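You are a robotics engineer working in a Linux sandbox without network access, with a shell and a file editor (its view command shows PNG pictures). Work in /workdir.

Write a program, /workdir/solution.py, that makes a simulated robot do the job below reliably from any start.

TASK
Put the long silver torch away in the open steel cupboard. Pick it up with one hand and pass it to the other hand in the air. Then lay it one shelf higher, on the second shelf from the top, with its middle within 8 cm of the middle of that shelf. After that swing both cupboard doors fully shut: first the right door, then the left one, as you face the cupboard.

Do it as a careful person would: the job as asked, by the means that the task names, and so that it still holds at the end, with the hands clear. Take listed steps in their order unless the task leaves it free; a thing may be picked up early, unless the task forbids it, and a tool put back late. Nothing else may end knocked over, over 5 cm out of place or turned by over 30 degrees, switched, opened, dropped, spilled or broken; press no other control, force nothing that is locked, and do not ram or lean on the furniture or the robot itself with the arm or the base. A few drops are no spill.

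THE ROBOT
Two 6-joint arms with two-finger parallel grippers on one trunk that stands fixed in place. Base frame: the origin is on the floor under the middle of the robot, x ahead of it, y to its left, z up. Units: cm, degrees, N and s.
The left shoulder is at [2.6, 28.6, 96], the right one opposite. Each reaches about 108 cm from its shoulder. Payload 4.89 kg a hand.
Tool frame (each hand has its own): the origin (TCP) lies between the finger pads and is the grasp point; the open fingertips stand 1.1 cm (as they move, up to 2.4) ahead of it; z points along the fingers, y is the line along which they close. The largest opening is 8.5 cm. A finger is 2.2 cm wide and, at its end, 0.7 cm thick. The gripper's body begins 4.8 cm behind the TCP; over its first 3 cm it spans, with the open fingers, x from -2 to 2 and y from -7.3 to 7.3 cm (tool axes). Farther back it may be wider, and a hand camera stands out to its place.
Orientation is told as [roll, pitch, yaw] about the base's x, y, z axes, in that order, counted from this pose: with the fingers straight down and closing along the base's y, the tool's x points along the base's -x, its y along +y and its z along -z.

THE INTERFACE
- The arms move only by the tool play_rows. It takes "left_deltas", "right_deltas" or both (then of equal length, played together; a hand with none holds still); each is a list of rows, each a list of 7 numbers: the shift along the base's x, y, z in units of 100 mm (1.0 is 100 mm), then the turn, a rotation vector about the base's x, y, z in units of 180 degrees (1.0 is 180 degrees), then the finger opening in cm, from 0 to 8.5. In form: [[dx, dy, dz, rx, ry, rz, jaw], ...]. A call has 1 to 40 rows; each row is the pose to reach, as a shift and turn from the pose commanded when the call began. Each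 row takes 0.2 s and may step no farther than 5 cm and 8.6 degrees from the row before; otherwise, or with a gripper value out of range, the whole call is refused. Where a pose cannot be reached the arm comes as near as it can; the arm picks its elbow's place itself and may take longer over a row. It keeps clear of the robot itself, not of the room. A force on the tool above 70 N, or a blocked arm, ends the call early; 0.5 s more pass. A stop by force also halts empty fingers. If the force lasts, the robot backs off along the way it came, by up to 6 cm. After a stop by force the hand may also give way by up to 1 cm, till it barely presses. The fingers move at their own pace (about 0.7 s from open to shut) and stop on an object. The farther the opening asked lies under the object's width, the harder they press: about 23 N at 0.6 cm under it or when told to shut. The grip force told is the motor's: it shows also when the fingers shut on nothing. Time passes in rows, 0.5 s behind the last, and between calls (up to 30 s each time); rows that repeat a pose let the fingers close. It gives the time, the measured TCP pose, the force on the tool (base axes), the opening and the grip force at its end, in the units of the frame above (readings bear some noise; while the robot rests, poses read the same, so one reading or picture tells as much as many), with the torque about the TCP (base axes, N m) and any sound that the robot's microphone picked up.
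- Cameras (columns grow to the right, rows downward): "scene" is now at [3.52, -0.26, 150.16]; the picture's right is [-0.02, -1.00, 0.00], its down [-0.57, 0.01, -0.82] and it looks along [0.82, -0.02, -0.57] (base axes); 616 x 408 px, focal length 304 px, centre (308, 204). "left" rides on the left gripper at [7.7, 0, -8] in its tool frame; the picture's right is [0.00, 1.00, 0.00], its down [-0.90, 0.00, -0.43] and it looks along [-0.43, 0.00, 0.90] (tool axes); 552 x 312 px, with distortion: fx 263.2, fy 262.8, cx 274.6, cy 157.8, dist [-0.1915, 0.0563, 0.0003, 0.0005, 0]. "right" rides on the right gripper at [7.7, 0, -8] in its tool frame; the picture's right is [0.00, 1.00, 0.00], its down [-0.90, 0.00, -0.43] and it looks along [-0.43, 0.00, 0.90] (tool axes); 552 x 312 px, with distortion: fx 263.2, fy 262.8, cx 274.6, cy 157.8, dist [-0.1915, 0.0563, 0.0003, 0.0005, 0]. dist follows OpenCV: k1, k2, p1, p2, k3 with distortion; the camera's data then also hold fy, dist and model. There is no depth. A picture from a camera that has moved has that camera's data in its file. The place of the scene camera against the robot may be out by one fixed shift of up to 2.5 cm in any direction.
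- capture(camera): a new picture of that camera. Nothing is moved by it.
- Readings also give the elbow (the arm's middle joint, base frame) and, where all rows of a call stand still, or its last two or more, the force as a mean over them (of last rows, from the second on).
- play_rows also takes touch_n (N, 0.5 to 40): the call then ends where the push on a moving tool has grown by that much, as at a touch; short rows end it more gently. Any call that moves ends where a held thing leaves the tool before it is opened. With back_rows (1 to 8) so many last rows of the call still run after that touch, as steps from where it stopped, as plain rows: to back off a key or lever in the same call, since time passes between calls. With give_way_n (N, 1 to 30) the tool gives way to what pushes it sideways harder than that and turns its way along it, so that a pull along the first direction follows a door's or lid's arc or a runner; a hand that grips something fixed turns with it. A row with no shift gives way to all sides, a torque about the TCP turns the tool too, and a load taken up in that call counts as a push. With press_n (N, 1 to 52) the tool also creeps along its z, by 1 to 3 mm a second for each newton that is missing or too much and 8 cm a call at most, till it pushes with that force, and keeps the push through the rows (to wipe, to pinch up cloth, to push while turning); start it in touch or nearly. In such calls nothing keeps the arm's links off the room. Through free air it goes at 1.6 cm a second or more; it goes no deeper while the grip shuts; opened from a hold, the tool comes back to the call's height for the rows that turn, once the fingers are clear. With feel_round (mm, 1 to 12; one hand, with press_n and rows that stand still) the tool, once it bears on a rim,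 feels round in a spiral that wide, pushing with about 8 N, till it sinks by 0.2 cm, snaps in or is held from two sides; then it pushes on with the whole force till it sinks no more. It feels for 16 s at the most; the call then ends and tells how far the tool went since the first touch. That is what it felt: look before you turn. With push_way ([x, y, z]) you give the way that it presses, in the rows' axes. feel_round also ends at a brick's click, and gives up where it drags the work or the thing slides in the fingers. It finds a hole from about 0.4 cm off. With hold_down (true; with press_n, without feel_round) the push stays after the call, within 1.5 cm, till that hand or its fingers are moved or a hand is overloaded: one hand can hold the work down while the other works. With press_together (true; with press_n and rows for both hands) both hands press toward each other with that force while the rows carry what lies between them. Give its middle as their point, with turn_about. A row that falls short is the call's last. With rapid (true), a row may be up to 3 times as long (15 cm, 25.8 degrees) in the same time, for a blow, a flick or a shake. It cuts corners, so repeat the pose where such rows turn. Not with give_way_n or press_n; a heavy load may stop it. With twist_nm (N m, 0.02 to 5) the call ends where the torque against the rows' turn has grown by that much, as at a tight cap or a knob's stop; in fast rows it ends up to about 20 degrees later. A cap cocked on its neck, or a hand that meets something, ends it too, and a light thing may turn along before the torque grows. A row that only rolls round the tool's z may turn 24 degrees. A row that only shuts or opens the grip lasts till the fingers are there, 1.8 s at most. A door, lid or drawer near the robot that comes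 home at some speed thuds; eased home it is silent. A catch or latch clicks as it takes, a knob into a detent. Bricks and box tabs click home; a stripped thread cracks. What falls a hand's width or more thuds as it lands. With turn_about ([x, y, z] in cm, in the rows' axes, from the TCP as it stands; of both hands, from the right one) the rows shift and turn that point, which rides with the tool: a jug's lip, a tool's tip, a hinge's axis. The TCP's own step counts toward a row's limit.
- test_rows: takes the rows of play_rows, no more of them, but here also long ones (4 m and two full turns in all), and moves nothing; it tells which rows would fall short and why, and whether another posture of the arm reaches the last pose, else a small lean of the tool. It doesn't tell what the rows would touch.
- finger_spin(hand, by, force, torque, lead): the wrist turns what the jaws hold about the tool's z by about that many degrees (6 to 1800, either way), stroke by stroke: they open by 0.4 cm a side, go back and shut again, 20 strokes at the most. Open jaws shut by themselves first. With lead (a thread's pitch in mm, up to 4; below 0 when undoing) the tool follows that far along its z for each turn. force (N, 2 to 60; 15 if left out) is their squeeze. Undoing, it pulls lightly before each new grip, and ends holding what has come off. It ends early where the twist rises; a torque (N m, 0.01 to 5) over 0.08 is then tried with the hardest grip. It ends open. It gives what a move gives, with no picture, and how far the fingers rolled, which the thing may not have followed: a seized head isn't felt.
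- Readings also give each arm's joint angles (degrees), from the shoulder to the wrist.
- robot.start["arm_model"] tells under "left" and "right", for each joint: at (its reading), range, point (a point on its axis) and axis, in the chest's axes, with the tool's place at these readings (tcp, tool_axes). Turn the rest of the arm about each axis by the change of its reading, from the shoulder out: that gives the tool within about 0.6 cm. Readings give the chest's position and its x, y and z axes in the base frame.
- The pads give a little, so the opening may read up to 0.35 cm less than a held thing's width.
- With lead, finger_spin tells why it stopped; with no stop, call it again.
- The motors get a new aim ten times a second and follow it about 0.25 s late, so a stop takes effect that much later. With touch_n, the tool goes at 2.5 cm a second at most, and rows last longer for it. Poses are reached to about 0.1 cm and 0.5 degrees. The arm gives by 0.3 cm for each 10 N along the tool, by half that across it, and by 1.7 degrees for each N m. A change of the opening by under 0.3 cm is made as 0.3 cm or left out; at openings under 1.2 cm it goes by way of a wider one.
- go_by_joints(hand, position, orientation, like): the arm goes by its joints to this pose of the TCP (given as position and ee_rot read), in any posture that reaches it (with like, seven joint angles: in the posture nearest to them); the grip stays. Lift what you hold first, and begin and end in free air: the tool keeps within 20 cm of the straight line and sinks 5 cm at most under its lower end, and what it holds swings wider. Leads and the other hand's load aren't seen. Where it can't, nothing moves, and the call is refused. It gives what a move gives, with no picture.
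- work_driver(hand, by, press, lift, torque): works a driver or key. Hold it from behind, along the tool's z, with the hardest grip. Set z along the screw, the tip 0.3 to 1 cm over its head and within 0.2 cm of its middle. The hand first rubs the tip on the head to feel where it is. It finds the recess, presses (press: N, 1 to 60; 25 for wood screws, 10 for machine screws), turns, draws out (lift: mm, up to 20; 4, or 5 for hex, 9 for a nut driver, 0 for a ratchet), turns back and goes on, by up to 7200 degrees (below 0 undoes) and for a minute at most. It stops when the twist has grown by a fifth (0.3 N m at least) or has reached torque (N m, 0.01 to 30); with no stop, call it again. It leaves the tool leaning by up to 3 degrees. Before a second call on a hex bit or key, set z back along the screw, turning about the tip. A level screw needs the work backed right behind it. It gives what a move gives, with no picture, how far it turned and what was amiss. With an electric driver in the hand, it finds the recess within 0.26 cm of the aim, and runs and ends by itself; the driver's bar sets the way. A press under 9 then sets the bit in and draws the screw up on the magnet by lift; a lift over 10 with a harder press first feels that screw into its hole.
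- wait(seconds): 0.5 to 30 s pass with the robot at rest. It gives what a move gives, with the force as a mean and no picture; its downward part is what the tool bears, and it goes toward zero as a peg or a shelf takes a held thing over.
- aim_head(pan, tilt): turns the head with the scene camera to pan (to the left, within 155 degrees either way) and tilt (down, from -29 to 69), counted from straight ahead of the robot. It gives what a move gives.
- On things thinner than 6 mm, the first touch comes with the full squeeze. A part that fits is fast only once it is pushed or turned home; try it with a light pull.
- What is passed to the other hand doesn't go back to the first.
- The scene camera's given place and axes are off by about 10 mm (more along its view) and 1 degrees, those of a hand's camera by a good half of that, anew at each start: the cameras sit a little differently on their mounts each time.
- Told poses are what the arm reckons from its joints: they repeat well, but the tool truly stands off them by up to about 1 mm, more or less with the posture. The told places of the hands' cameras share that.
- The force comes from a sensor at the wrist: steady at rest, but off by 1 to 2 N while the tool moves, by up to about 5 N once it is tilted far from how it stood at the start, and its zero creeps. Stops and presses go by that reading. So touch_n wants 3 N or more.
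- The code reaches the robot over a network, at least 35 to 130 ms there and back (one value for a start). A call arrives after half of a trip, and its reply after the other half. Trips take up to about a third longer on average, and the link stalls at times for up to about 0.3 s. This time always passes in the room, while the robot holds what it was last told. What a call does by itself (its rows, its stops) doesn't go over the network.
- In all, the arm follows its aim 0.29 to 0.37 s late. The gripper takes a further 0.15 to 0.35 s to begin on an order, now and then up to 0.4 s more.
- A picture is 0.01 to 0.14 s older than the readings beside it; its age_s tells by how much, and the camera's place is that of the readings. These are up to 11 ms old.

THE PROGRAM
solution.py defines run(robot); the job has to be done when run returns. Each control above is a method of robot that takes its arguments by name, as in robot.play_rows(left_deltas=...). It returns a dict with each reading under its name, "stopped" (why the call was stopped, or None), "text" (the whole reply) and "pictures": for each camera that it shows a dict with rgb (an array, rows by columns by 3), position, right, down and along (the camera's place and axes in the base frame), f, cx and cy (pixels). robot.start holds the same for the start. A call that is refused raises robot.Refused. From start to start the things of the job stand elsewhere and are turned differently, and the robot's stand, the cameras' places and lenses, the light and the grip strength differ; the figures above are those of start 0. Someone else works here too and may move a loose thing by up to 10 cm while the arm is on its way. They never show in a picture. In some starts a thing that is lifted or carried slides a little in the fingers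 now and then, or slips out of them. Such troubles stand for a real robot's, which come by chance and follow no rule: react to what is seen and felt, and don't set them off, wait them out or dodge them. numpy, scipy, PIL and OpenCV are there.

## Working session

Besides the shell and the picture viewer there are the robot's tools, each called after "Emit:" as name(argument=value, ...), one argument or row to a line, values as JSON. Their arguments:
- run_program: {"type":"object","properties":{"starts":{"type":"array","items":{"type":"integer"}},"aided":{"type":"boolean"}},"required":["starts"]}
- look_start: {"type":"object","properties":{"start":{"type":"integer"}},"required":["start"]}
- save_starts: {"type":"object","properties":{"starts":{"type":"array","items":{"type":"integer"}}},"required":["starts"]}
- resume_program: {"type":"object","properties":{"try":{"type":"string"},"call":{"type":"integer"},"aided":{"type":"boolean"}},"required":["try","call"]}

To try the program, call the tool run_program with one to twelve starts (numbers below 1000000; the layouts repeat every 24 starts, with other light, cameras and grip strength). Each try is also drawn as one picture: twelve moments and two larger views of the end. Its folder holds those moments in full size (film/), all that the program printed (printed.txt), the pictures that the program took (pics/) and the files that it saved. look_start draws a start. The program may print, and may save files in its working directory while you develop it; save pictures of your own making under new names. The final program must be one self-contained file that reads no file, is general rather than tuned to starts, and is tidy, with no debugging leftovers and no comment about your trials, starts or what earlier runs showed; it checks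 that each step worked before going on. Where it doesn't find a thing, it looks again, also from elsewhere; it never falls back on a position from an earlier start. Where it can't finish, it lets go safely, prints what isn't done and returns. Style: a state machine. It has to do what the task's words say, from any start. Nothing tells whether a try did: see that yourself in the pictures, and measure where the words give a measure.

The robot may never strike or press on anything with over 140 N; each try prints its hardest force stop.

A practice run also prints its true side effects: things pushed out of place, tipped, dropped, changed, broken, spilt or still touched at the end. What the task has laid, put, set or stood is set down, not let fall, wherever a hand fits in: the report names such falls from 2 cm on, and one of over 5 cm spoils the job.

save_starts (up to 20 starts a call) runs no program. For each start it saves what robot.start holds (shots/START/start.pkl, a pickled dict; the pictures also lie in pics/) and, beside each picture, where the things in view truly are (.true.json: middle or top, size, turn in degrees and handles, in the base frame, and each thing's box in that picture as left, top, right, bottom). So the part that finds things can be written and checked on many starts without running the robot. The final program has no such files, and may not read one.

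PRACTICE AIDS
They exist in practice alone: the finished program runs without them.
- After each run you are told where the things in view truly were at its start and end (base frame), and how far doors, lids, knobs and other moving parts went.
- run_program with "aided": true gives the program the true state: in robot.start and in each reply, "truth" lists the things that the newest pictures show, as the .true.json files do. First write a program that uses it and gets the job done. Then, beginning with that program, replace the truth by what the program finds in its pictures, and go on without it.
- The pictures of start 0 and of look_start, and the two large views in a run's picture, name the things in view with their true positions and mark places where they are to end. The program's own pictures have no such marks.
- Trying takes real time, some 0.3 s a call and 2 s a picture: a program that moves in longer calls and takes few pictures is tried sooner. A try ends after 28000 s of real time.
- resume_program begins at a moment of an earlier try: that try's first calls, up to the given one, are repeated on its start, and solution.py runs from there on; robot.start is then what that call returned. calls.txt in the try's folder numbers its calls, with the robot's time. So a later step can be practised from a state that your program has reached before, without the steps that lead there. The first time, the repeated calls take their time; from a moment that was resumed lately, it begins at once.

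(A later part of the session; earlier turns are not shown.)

```bash
cd /workdir && cat build.sh && wc -l src/*.py && cat src/00_head.py src/10_arm.py src/20_body.py
```

```text
#!/bin/bash
# usage: build.sh [extra files appended]
cd /workdir; cat src/*.py "$@" > solution.py; cat src/*.py > tools/lib.py
    5 src/00_head.py
   95 src/10_arm.py
  180 src/20_body.py
   53 src/30_cupboard.py
   91 src/40_motion.py
  120 src/50_view.py
  198 src/55_fit.py
  167 src/60_things.py
  909 total
import numpy as np
import cv2
from scipy import ndimage
from scipy.spatial.transform import Rotation

# ---------------------------------------------------------------- geometry

UP = np.array([0.0, 0.0, 1.0])


def unit(v):
    v = np.asarray(v, float)
    return v / np.linalg.norm(v, axis=-1, keepdims=True)


def turn(axis, angle):
    """Rotation matrices about base axis 0, 1 or 2, for one angle or many."""
    angle = np.asarray(angle, float)
    i, j = (axis + 1) % 3, (axis + 2) % 3
    out = np.zeros(angle.shape + (3, 3))
    out[..., axis, axis] = 1.0
    out[..., i, i] = out[..., j, j] = np.cos(angle)
    out[..., j, i] = np.sin(angle)
    out[..., i, j] = -out[..., j, i]
    return out


def apply(rot, vec):
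    return (rot @ np.asarray(vec, float)[..., None])[..., 0]


def tool_frame(along, closing):
    """Tool axes (as columns) from the fingers' direction and their closing line."""
    z = unit(along)
    y = unit(closing - np.sum(closing * z, -1, keepdims=True) * z)
    return np.stack([np.cross(y, z), y, z], -1)


def wrap(angle):
    return (angle + np.pi) % (2 * np.pi) - np.pi


# ---------------------------------------------------------------- the arms

HANDS = ("left", "right")
OTHER = {"left": "right", "right": "left"}
SIDE = {"left": 1.0, "right": -1.0}
FINGERS_DOWN = np.diag([-1.0, 1.0, -1.0])
UPPER_ARM, FOREARM, WRIST_OFFSET, WRIST_LINK, TOOL_LENGTH = 42.5, 39.2, 13.4, 10.0, 24.22
# One family of postures, clear of the joint stops and of the singular poses.
JOINT_LOW = np.radians([-100.0, -75.0, 9.0, -60.0, 14.0, -172.0])
JOINT_HIGH = np.radians([100.0, 104.0, 152.0, 268.0, 164.0, 172.0])
LENS_PLACE = np.array([7.7, 0.0, -8.0])
LENS_AXES = np.array([[0.0, 1.0, 0.0], [-0.903, 0.0, -0.429], [-0.429, 0.0, 0.903]])
JAW_OPEN = 8.5


def arm_root(hand):
    return np.array([6.0, 42.0 * SIDE[hand], 96.0])


def arm_frames(hand, q):
    """Key points and axes of the arm for joint angles q (... x 6, radians)."""
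    m = SIDE[hand]
    q = np.asarray(q, float)
    plane = turn(2, -m * q[..., 0])
    ahead, inward = plane[..., 0], -m * plane[..., 1]
    lean, reach = q[..., 1, None], (q[..., 1] + q[..., 2])[..., None]
    elbow = arm_root(hand) + UPPER_ARM * (np.sin(lean) * ahead + np.cos(lean) * UP)
    wrist = elbow + FOREARM * (np.sin(reach) * ahead + np.cos(reach) * UP)
    link = plane @ turn(1, q[..., 1] + q[..., 2] - q[..., 3])
    rot = link @ turn(0, m * (q[..., 4] - np.pi / 2)) @ turn(2, m * q[..., 5]) @ FINGERS_DOWN
    tcp = wrist + WRIST_OFFSET * inward + WRIST_LINK * link[..., 0] + TOOL_LENGTH * rot[..., 2]
    return elbow, wrist, inward, link[..., 0], tcp, rot


def forward(hand, q):
    return arm_frames(hand, q)[4:]


def inverse(hand, tcp, rot):
    """Joint angles for tool poses; NaN where the posture family has none."""
    m = SIDE[hand]
    centre = tcp - TOOL_LENGTH * rot[..., 2] - arm_root(hand)
    radius = np.hypot(centre[..., 0], centre[..., 1])
    with np.errstate(invalid="ignore"):
        q1 = -m * np.arctan2(centre[..., 1], centre[..., 0]) - np.arcsin(WRIST_OFFSET / radius)
        local = turn(2, m * q1) @ rot @ FINGERS_DOWN
        q5 = np.pi / 2 - m * np.arcsin(np.clip(local[..., 1, 2], -1, 1))
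        pitch = np.arctan2(local[..., 0, 2], local[..., 2, 2])
        q6 = m * np.arctan2(local[..., 1, 0], local[..., 1, 1])
        out = np.sqrt(radius ** 2 - WRIST_OFFSET ** 2) - WRIST_LINK * np.cos(pitch)
        high = centre[..., 2] + WRIST_LINK * np.sin(pitch)
        q3 = np.arccos((out ** 2 + high ** 2 - UPPER_ARM ** 2 - FOREARM ** 2) / (2 * UPPER_ARM * FOREARM))
        q2 = np.arctan2(out, high) - np.arctan2(FOREARM * np.sin(q3), UPPER_ARM + FOREARM * np.cos(q3))
        middle = (JOINT_LOW[3] + JOINT_HIGH[3]) / 2
        q4 = middle + wrap(q2 + q3 - pitch - middle)
        q = np.stack([q1, q2, q3, q4, q5, q6], -1)
        good = np.all((q >= JOINT_LOW) & (q <= JOINT_HIGH), -1) & (radius > WRIST_OFFSET + 8.0)
    return np.where(good[..., None], q, np.nan)

def fingertip_reach(jaw):
    """How far the fingertips stand ahead of the TCP at this opening."""
    return 2.42 - 5.75 + np.sqrt(5.75 ** 2 - (jaw / 2 - 0.57) ** 2)


def hand_balls(jaw):
    """Balls (x, y, z, radius; tool axes) that cover the hand; the 24 for the pads come first."""
    tip, face = fingertip_reach(jaw), jaw / 2
    knuckle = 5.5 + 0.7 * jaw / JAW_OPEN, -6.4 - 2.4 * jaw / JAW_OPEN
    pads = [(x, s * (face + 0.37), tip - back, 0.37)
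            for s in (-1, 1) for x in (-0.85, 0.0, 0.85) for back in (0.25, 1.2, 2.2, 3.2)]
    rest = [(0, 0, -17.5, 4.4), (0, 0, -14.5, 4.3), (0, 0, -11.5, 4.2), (0, 0, -9.3, 3.6),
            (8.35, 0, -9.4, 2.5), (6.0, 0, -11.0, 1.7)]
    for s in (-1, 1):
        rest += [(0, s * 2.3, -8.6, 2.7), (0, s * knuckle[0], knuckle[1], 1.5),
                 (0, s * (knuckle[0] + face + 2.4) / 2, (knuckle[1] + tip - 5.1) / 2, 1.4),
                 (0, s * (face + 2.2), tip - 5.1, 1.3)]
        for x in (-1, 1):
            rest += [(x * 1.0, s * (face + 0.9), tip - 4.6, 0.95), (x * 1.1, s * (face / 2 + 1.1), tip / 2 - 6.2, 1.0)]
    return np.array(pads + rest)


PAD_BALLS = 24
# (share of the upper arm, share of the forearm, inward, along the wrist link, along the tool, radius)
ARM_BALLS = np.array(
    [(u, 0, 13.8, 0, 0, 5.2) for u in np.linspace(0.12, 0.88, 7)]
    + [(1, 0, 15.2, 0, 0, 6.4), (1, 0, 8.5, 0, 0, 6.2), (1, 0, 2.2, 0, 0, 6.0), (1, 0.13, 0.7, 0, 0, 5.2)]
    + [(1, v, 0.7, 0, 0, 4.2) for v in np.linspace(0.25, 0.9, 7)]
    + [(1, 1, -1.2, 0, 0, 4.6), (1, 1, 3.5, 0, 0, 4.5), (1, 1, 8.5, 0, 0, 4.4), (1, 1, 13.4, -1.4, 0, 4.6),
       (1, 1, 13.4, 4.5, 0, 4.4), (1, 1, 13.4, 10.0, -1.4, 4.6), (1, 1, 13.4, 10.0, 3.0, 4.5)])
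OWN_BALLS = 16  # so many of them, from the shoulder on, can be struck by the arm's own hand


def body_balls(hand, q, jaw, load=None):
    """Centres and radii of the balls that cover the arm, the hand and what it holds."""
    elbow, wrist, inward, link, tcp, rot = arm_frames(hand, q)
    root = arm_root(hand)
    spans = np.stack([elbow - root, wrist - elbow, inward, link, rot[..., 2]], -2)
    tool = hand_balls(jaw) if load is None else np.vstack([hand_balls(jaw), load])
    centres = np.concatenate([root + ARM_BALLS[:, :5] @ spans,
                              tcp[..., None, :] + tool[:, :3] @ np.swapaxes(rot, -1, -2)], -2)
    return centres, np.concatenate([ARM_BALLS[:, 5], tool[:, 3]])


def ball_gap(centres, radii, others, other_radii):
    """Smallest gap between two sets of balls, for each leading index."""
    square = ((centres ** 2).sum(-1)[..., :, None] + (others ** 2).sum(-1)[..., None, :]
              - 2 * centres @ np.swapaxes(others, -1, -2))
    return (np.sqrt(np.maximum(square, 0)) - radii[:, None] - other_radii).min((-1, -2))


def prism(x, y, half_x, half_y, low, high, yaw=0.0, rounding=0.0):
    """An upright block; rounding widens it all round, so that it can be a cylinder too."""
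    return [x, y, half_x, half_y, low, high, yaw, rounding]


def prism_gaps(centres, radii, prisms):
    """Gap of each ball to the nearest block."""
    x, y, half_x, half_y, low, high, yaw, rounding = np.asarray(prisms, np.float32).T
    centres = centres.astype(np.float32)
    dx, dy, z = centres[..., 0, None] - x, centres[..., 1, None] - y, centres[..., 2, None]
    u = np.abs(dx * np.cos(yaw) + dy * np.sin(yaw)) - half_x
    v = np.abs(dy * np.cos(yaw) - dx * np.sin(yaw)) - half_y
    flat = np.hypot(np.maximum(u, 0), np.maximum(v, 0)) + np.minimum(np.maximum(u, v), 0) - rounding
    tall = np.maximum(low - z, z - high)
    gap = np.hypot(np.maximum(flat, 0), np.maximum(tall, 0)) + np.minimum(np.maximum(flat, tall), 0)
    return gap.min(-1) - radii


TRUNK = [prism(1, 0, 15, 62, 72, 81), prism(0, 0, 12, 12, 0, 75), prism(-8, 0, 0, 0, 80, 150, rounding=4),
         prism(-2, 0, 0, 0, 141, 162, rounding=11)]


class Space:
    """What one arm has to keep clear of: blocks, the trunk, itself and balls such as the other arm."""

    def __init__(self, hand, prisms, jaw, load=None, balls=None):
        self.hand, self.prisms, self.jaw, self.load, self.balls = hand, prisms, jaw, load, balls

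    def gap(self, q, skip_pads=False):
        """The smallest gap in cm for each row of joint angles; very negative where q is NaN."""
        q = np.asarray(q, float)
        flat = q.reshape(-1, 6)
        out = np.full(len(flat), -99.0)
        known = np.flatnonzero(~np.isnan(flat[:, 0]))
        for part in np.array_split(known, len(known) // 400 + 1):
            if len(part):
                out[part] = self._gap(flat[part], skip_pads)
        return out.reshape(q.shape[:-1])

    def _gap(self, q, skip_pads):
        centres, radii = body_balls(self.hand, q, self.jaw, self.load)
        first = len(ARM_BALLS)
        near = prism_gaps(centres, radii, self.prisms)
        if skip_pads:
            near[:, first:first + PAD_BALLS] = 99.0
        mount = prism(6, 42 * SIDE[self.hand], 0, 0, 80, 103, rounding=7)
        trunk = prism_gaps(centres[:, 7:], radii[7:], TRUNK + [mount])
        own = ball_gap(centres[:, first:], radii[first:], centres[:, :OWN_BALLS], radii[:OWN_BALLS])
        out = np.minimum(np.minimum(near.min(1), trunk.min(1)), own)
        if self.balls is not None:
            out = np.minimum(out, ball_gap(centres, radii, self.balls[:, :3], self.balls[:, 3]))
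        lean, reach = q[:, 1], q[:, 1] + q[:, 2]
        ahead = UPPER_ARM * np.sin(lean) + FOREARM * np.sin(reach) + WRIST_LINK * np.cos(reach - q[:, 3])
        return np.minimum(out, ahead - 15.0)  # the wrist stays off the shoulder's axis


# ---------------------------------------------------------------- paths in joint space

JOINT_SWEEP = np.array([90.0, 90.0, 60.0, 30.0, 28.0, 11.0])  # cm that a radian of each joint may move things


def span(a, b):
    return np.linalg.norm((b - a) * JOINT_SWEEP, axis=-1)


def between(a, b, step=2.0):
    return np.linspace(a, b, int(span(a, b) / step) + 2)


def find_path(space, start, goal, rng, room=3.0, tries=900):
    """Waypoints from start to goal with room to spare, which may shrink toward both ends; None if none is found."""
    ends = np.array([start, goal])
    end_gaps = space.gap(ends) - 0.15

    def free(q):
        need = np.minimum(room, (end_gaps + 0.08 * np.maximum(span(q[:, None], ends) - 3.0, 0)).min(1))
        return space.gap(q) >= need

    def advance(a, b):
        points = between(a, b)[1:]
        for i in range(0, len(points), 16):
            good = free(points[i:i + 16])
            if not good.all():
                last = i + int(np.argmin(good)) - 1
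                return (points[last] if last >= 0 else None), False
        return b, True

    def grow(tree, target, limit):
        nodes, parents = tree
        i = int(np.argmin(span(np.array(nodes), target)))
        share = min(1.0, limit / max(span(nodes[i], target), 1e-9))
        new, whole = advance(nodes[i], nodes[i] + share * (target - nodes[i]))
        if new is not None:
            nodes.append(new)
            parents.append(i)
        return new, whole and share == 1.0

    def branch(tree):
        i, out = len(tree[0]) - 1, []
        while i >= 0:
            out.append(tree[0][i])
            i = tree[1][i]
        return out

    if advance(start, goal)[1]:
        return [start, goal]
    trees = [([start], [-1]), ([goal], [-1])]
    for n in range(tries):
        mine, theirs = trees[n % 2], trees[1 - n % 2]
        if rng.random() < 0.5:
            target = rng.uniform(JOINT_LOW, JOINT_HIGH)
        else:
            target = mine[0][rng.integers(len(mine[0]))] + rng.normal(0, 0.35, 6)
        new, _ = grow(mine, np.clip(target, JOINT_LOW, JOINT_HIGH), 45.0)
        if new is not None and grow(theirs, new, 1e9)[1]:
            break
    else:
        return None
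    path = branch(trees[0])[::-1] + branch(trees[1])[1:]
    for _ in range(70):
        if len(path) < 3:
            break
        i, j = np.sort(rng.choice(len(path) - 1, 2, replace=False))
        a = path[i] + rng.random() * (path[i + 1] - path[i]) * rng.integers(2)
        b = path[j + 1] + rng.random() * (path[j] - path[j + 1]) * rng.integers(2)
        if advance(a, b)[1]:
            path = path[:i + 1] + [p for p in (a, b) if min(span(p, path[i]), span(p, path[j + 1])) > 1e-6] + path[j + 1:]
    return path
```

```bash
cd /workdir && cat src/30_cupboard.py src/40_motion.py src/50_view.py
```

```text
# ---------------------------------------------------------------- the cupboard

TORCH_SHELF, GOAL_SHELF, TOP_SHELF = 75.8, 110.6, 145.4
SHELF_LEVELS = (41.0, TORCH_SHELF, GOAL_SHELF, TOP_SHELF)
SHELF_LIP, SHELF_FRONT, SHELF_BACK, SHELF_HALF = 2.4, -20.7, 21.0, 42.4
HINGE_X, HINGE_Y, DOOR_WIDTH, DOOR_TOP = -23.7, 42.4, 42.1, 177.0
DOOR_FRONT, DOOR_BACK = -0.05, -1.85  # its two faces, from the hinge outward
DOOR_FOOT, SILL_X, SILL_Z, WALL_Y = 7.2, -22.9, 0.0, -94.0


class Cupboard:
    """Its own frame lies under the middle of the shelves, x toward the back, y to the left."""

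    def __init__(self, x, y, yaw, doors):
        self.x, self.y, self.yaw, self.doors = x, y, yaw, dict(doors)

    def to_base(self, points):
        return np.asarray(points, float) @ turn(2, self.yaw).T + [self.x, self.y, 0.0]

    def from_base(self, points):
        return (np.asarray(points, float) - [self.x, self.y, 0.0]) @ turn(2, self.yaw)

    def block(self, x0, x1, y0, y1, low, high):
        x, y, _ = self.to_base([(x0 + x1) / 2, (y0 + y1) / 2, 0.0])
        return prism(x, y, (x1 - x0) / 2, (y1 - y0) / 2, low, high, self.yaw)

    def door_axes(self, side, angle):
        """The hinge, the way from it to the free edge, and the way out of the door's front."""
        m, rot = SIDE[side], turn(2, self.yaw)
        return (self.to_base([HINGE_X, m * HINGE_Y, 0.0]), rot @ [-np.sin(angle), -m * np.cos(angle), 0.0],
                rot @ [-np.cos(angle), m * np.sin(angle), 0.0])

    def door_prisms(self, side, angle=None):
        hinge, along, out = self.door_axes(side, self.doors[side] if angle is None else angle)
        yaw = np.arctan2(along[1], along[0])
        leaf = hinge + along * DOOR_WIDTH / 2 + out * (DOOR_FRONT + DOOR_BACK) / 2
        handle = hinge + along * 37.8 + out * 2.5
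        return [prism(*leaf[:2], DOOR_WIDTH / 2, (DOOR_FRONT - DOOR_BACK) / 2, 0, DOOR_TOP, yaw),
                prism(*handle[:2], 1.2, 2.7, 95, 115, yaw)]

    def prisms(self, without=None, spare=0.7):
        out = [self.block(SHELF_FRONT - spare, SHELF_BACK, -SHELF_HALF, SHELF_HALF, z - SHELF_LIP, z) for z in SHELF_LEVELS]
        out += [self.block(HINGE_X + 1.8 - spare, SHELF_BACK, -SHELF_HALF - 2, -SHELF_HALF + spare, 0, DOOR_TOP),
                self.block(HINGE_X + 1.8 - spare, SHELF_BACK, SHELF_HALF - spare, SHELF_HALF + 2, 0, DOOR_TOP),
                self.block(SHELF_BACK - 1, SHELF_BACK + 9, -200, 200, 0, 300),
                self.block(HINGE_X + 1.8 - spare, SHELF_BACK, -SHELF_HALF, SHELF_HALF, DOOR_TOP - 5, DOOR_TOP + 2),
                self.block(-300, SHELF_BACK, WALL_Y - 20, WALL_Y, 0, 300),
                self.block(HINGE_X - 8, SHELF_BACK, SHELF_HALF + 12, 200, 0, 200)]
        for side in HANDS:
            if side != without:
                out += self.door_prisms(side)
        return out

# ---------------------------------------------------------------- moving the robot

class Halt(Exception):
    """The job cannot go on."""


class Arms:
    """Plays paths on the robot and keeps its latest readings."""

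    def __init__(self, robot):
        self.robot = robot
        self.readings = dict(robot.start)
        self.jaw = {hand: min(JAW_OPEN, robot.start[hand + "_gripper_width"]) for hand in HANDS}

    def note(self, reply):
        self.readings.update(reply)
        return reply

    def pose(self, hand):
        rot = Rotation.from_euler("xyz", self.readings[hand + "_ee_rot"], degrees=True).as_matrix()
        return np.array(self.readings[hand + "_position"], float), rot @ FINGERS_DOWN

    def joints(self, hand):
        return np.radians(np.delete(self.readings[hand + "_joint angles"], 2))

    def width(self, hand):
        return self.readings[hand + "_gripper_width"]

    def force(self, hand):
        return np.array(self.readings[hand + "_contact_force"], float)

    def play(self, hand, tcps, rots, jaw=None, **options):
        """Plays poses as rows; gives why it stopped early, or None."""
        if jaw is not None:
            self.jaw[hand] = jaw
        for first in range(0, len(tcps), 40):
            tcp, rot = self.pose(hand)
            shift = (tcps[first:first + 40] - tcp) / 10.0
            spin = Rotation.from_matrix(rots[first:first + 40] @ rot.T).as_rotvec() / np.pi
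            rows = np.column_stack([shift, spin, np.full(len(shift), self.jaw[hand])])
            reply = self.note(self.robot.play_rows(**{hand + "_deltas": rows.round(5).tolist()}, **options))
            if reply["stopped"]:
                return reply["stopped"]
        return None

    def follow(self, hand, path, jaw=None, pace=1.0):
        """Goes through joint waypoints, slowing down at each of them."""
        dense = np.vstack([between(a, b, 0.25)[1:] for a, b in zip(path[:-1], path[1:])])
        dense = np.vstack([path[0], dense])
        tcps, rots = forward(hand, dense)
        steps = np.diff(dense, axis=0)
        spins = Rotation.from_matrix(rots[1:] @ np.swapaxes(rots[:-1], 1, 2)).magnitude()
        cost = np.maximum.reduce([np.linalg.norm(np.diff(tcps, axis=0), axis=1) / 3.8, spins / np.radians(7.0),
                                  np.abs(steps).max(1) / np.radians(7.0)]) / pace
        done = np.concatenate([[0], np.cumsum(cost)])
        corners = [0.0, done[-1]] + [done[np.argmin(span(dense, corner))] for corner in path[1:-1]]
        nearness = np.abs(done[1:, None] - np.array(corners)).min(1)
        clock = np.concatenate([[0], np.cumsum(cost / np.clip(0.35 + 0.45 * nearness, 0, 1))])
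        for first, last in self._stretches(clock, rots):
            ticks = np.linspace(clock[first], clock[last], int(np.ceil(clock[last] - clock[first] + 1e-6)) + 1)[1:]
            rows = np.column_stack([np.interp(ticks, clock, dense[:, j]) for j in range(6)])
            stopped = self.play(hand, *forward(hand, rows), jaw)
            if stopped:
                return stopped
        return None

    @staticmethod
    def _stretches(clock, rots):
        """Cuts a path into calls of under 40 rows that turn the tool by well under half a turn."""
        first = 0
        while first < len(clock) - 1:
            turned = Rotation.from_matrix(rots[first:] @ rots[first].T).magnitude()
            over = np.flatnonzero((clock[first:] - clock[first] > 38.0) | (turned > 2.8))
            last = first + over[0] if len(over) else len(clock) - 1
            yield first, last
            first = last

    def line(self, hand, tcp, rot=None, step=1.5, jaw=None, **options):
        """Goes straight to a pose."""
        here, now = self.pose(hand)
        spin = Rotation.from_matrix((now if rot is None else rot) @ now.T).as_rotvec()
        count = int(max(np.linalg.norm(tcp - here) / step, np.linalg.norm(spin) / np.radians(4.0))) + 1
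        share = np.linspace(0, 1, count + 1)[1:, None]
        return self.play(hand, here + share * (tcp - here), Rotation.from_rotvec(share * spin).as_matrix() @ now,
                         jaw, **options)

    def grip(self, hand, jaw):
        """Sets the opening and waits for the fingers."""
        tcp, rot = self.pose(hand)
        return self.play(hand, np.tile(tcp, (4, 1)), np.tile(rot, (4, 1, 1)), jaw)

# ---------------------------------------------------------------- pictures

class View:
    """A picture with its camera; `mount` is the shared correction of that camera (shift, turn; its own axes)."""

    def __init__(self, name, picture, mount, balls, tool=None):
        self.name, self.mount, self.balls, self.tool = name, mount, balls, tool
        self.rgb = np.asarray(picture["rgb"], np.float32)
        self.told_eye = np.array(picture["position"], float)
        self.told_axes = Rotation.from_matrix([picture[k] for k in ("right", "down", "along")]).as_matrix()
        self.focal = np.array([picture["f"], picture.get("fy", picture["f"])], float)
        self.centre = np.array([picture["cx"], picture["cy"]], float) - 0.5
        self.dist = np.array(picture.get("dist", np.zeros(5)), float)
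        self.size = np.array(self.rgb.shape[1::-1])
        self.light = np.log(self.rgb.mean(2) + 12.0)
        self._slopes = {}

    def camera(self, mount=None):
        mount = self.mount if mount is None else mount
        return (self.told_eye + mount[:3] @ self.told_axes,
                Rotation.from_rotvec(mount[3:]).as_matrix() @ self.told_axes)

    @property
    def eye(self):
        return self.camera()[0]

    def project(self, points, mount=None):
        """Pixels of base-frame points; far outside the picture for those that it cannot show."""
        eye, axes = self.camera(mount)
        local = (points - eye) @ axes.T
        depth = np.maximum(local[..., 2], 1e-3)
        x, y = local[..., 0] / depth, local[..., 1] / depth
        square = x * x + y * y
        k1, k2, p1, p2, _ = self.dist
        scale = 1 + square * (k1 + k2 * square)
        u = x * scale + 2 * p1 * x * y + p2 * (square + 2 * x * x)
        v = y * scale + 2 * p2 * x * y + p1 * (square + 2 * y * y)
        pixels = np.stack([u, v], -1) * self.focal + self.centre
        return np.where((square < 5.0)[..., None], pixels, -999.0)

    def inside(self, pixels, border=2.0):
        return np.all((pixels >= border) & (pixels <= self.size - 1 - border), -1)

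    def sample(self, image, pixels):
        """Bilinear values at the pixels, zero outside the picture."""
        flat = pixels.reshape(-1, 2).astype(np.float32)
        padded = np.zeros((-(-len(flat) // 512) * 512, 2), np.float32)
        padded[:len(flat)] = flat
        values = cv2.remap(image, padded.reshape(-1, 512, 2), None, cv2.INTER_LINEAR)
        return values.reshape(-1, *image.shape[2:])[:len(flat)].reshape(pixels.shape[:-1] + image.shape[2:])

    def slopes(self, blur):
        """The brightness gradient less that of soft shading, scaled so that a step gives about its height."""
        if blur not in self._slopes:
            fine, broad = (np.dstack([ndimage.gaussian_filter(self.light, size, order=order) for order in ((0, 1), (1, 0))])
                           for size in (blur, 2.5 * blur))
            shading = (fine * broad).sum(-1, keepdims=True) / ((fine ** 2).sum(-1, keepdims=True) + 1e-12)
            self._slopes[blur] = 3.5 * blur * fine * np.clip(1 - shading, 0, 1)
        return self._slopes[blur]

    def rays(self):
        """Directions of every second pixel."""
        grid = np.dstack(np.meshgrid(np.arange(0.5, self.size[0], 2), np.arange(0.5, self.size[1], 2)))
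        bent = (grid - self.centre) / self.focal
        flat = bent
        for _ in range(12):
            square = (flat ** 2).sum(-1, keepdims=True)
            flat = bent / (1 + square * (self.dist[0] + self.dist[1] * square))
        return (unit(np.dstack([flat, np.ones(grid.shape[:2])])) @ self.camera()[1]).astype(np.float32)

    def depths(self, prisms, balls=None):
        """Distance to the nearest block or part of the robot, for each pixel."""
        eye, rays = self.eye, self.rays()
        out = np.full(rays.shape[:2], 999.0, np.float32)
        for x, y, half_x, half_y, low, high, yaw, rounding in prisms:
            rot = turn(2, yaw).astype(np.float32)
            origin, ways = (eye - [x, y, (low + high) / 2]) @ rot, rays @ rot + 1e-9
            half = np.array([half_x + rounding, half_y + rounding, (high - low) / 2])
            a, b = (-half - origin) / ways, (half - origin) / ways
            enter, leave = np.minimum(a, b).max(-1), np.maximum(a, b).min(-1)
            out = np.where((enter < leave) & (enter > 0), np.minimum(out, enter), out)
        for ball in self.balls if balls is None else balls:
            way = (ball[:3] - eye).astype(np.float32)
            far = np.linalg.norm(way)
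            if far > ball[3] + 0.5:
                out = np.where(rays @ way > np.sqrt(far ** 2 - ball[3] ** 2), np.minimum(out, far - ball[3]), out)
        return cv2.resize(out.astype(np.float32), tuple(map(int, self.size)), interpolation=cv2.INTER_NEAREST)

    def shows(self, points, depths, slack=2.0):
        """Which points are in the picture and not hidden."""
        pixels = self.project(points)
        return self.inside(pixels) & (self.sample(depths, pixels.round()) > np.linalg.norm(points - self.eye, axis=-1) - slack)

    def tints(self):
        """How blue and how red each pixel is against the grey of the cupboard, 0 to 1."""
        logs = np.log(cv2.GaussianBlur(self.rgb, (0, 0), 0.7) + 12.0)
        logs -= logs.mean(2, keepdims=True)
        logs -= np.median(logs.reshape(-1, 3), axis=0)
        warm = logs[..., 0] - logs[..., 2]
        return np.clip((-warm - 0.2) / 0.2, 0, 1), np.clip((logs[..., 0] - logs[..., 1] - 0.2) / 0.2, 0, 1)


class Eyes:
    """Takes views and keeps the corrections of the cameras."""

    def __init__(self, arms):
        self.arms = arms
        self.mounts = {name: np.zeros(6) for name in ("scene",) + HANDS}

    def view(self, name, picture):
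        balls = []
        for hand in HANDS:
            centres, radii = body_balls(hand, self.arms.joints(hand), self.arms.width(hand))
            balls.append(np.column_stack([centres, radii + (0.25 if hand == name else 1.0)]))
        tool = self.arms.pose(name) + (self.arms.width(name),) if name in HANDS else None
        return View(name, picture, self.mounts[name], np.vstack(balls), tool)

    def take(self, name):
        return self.view(name, self.arms.note(self.arms.robot.capture(camera=name))["pictures"][name])
```

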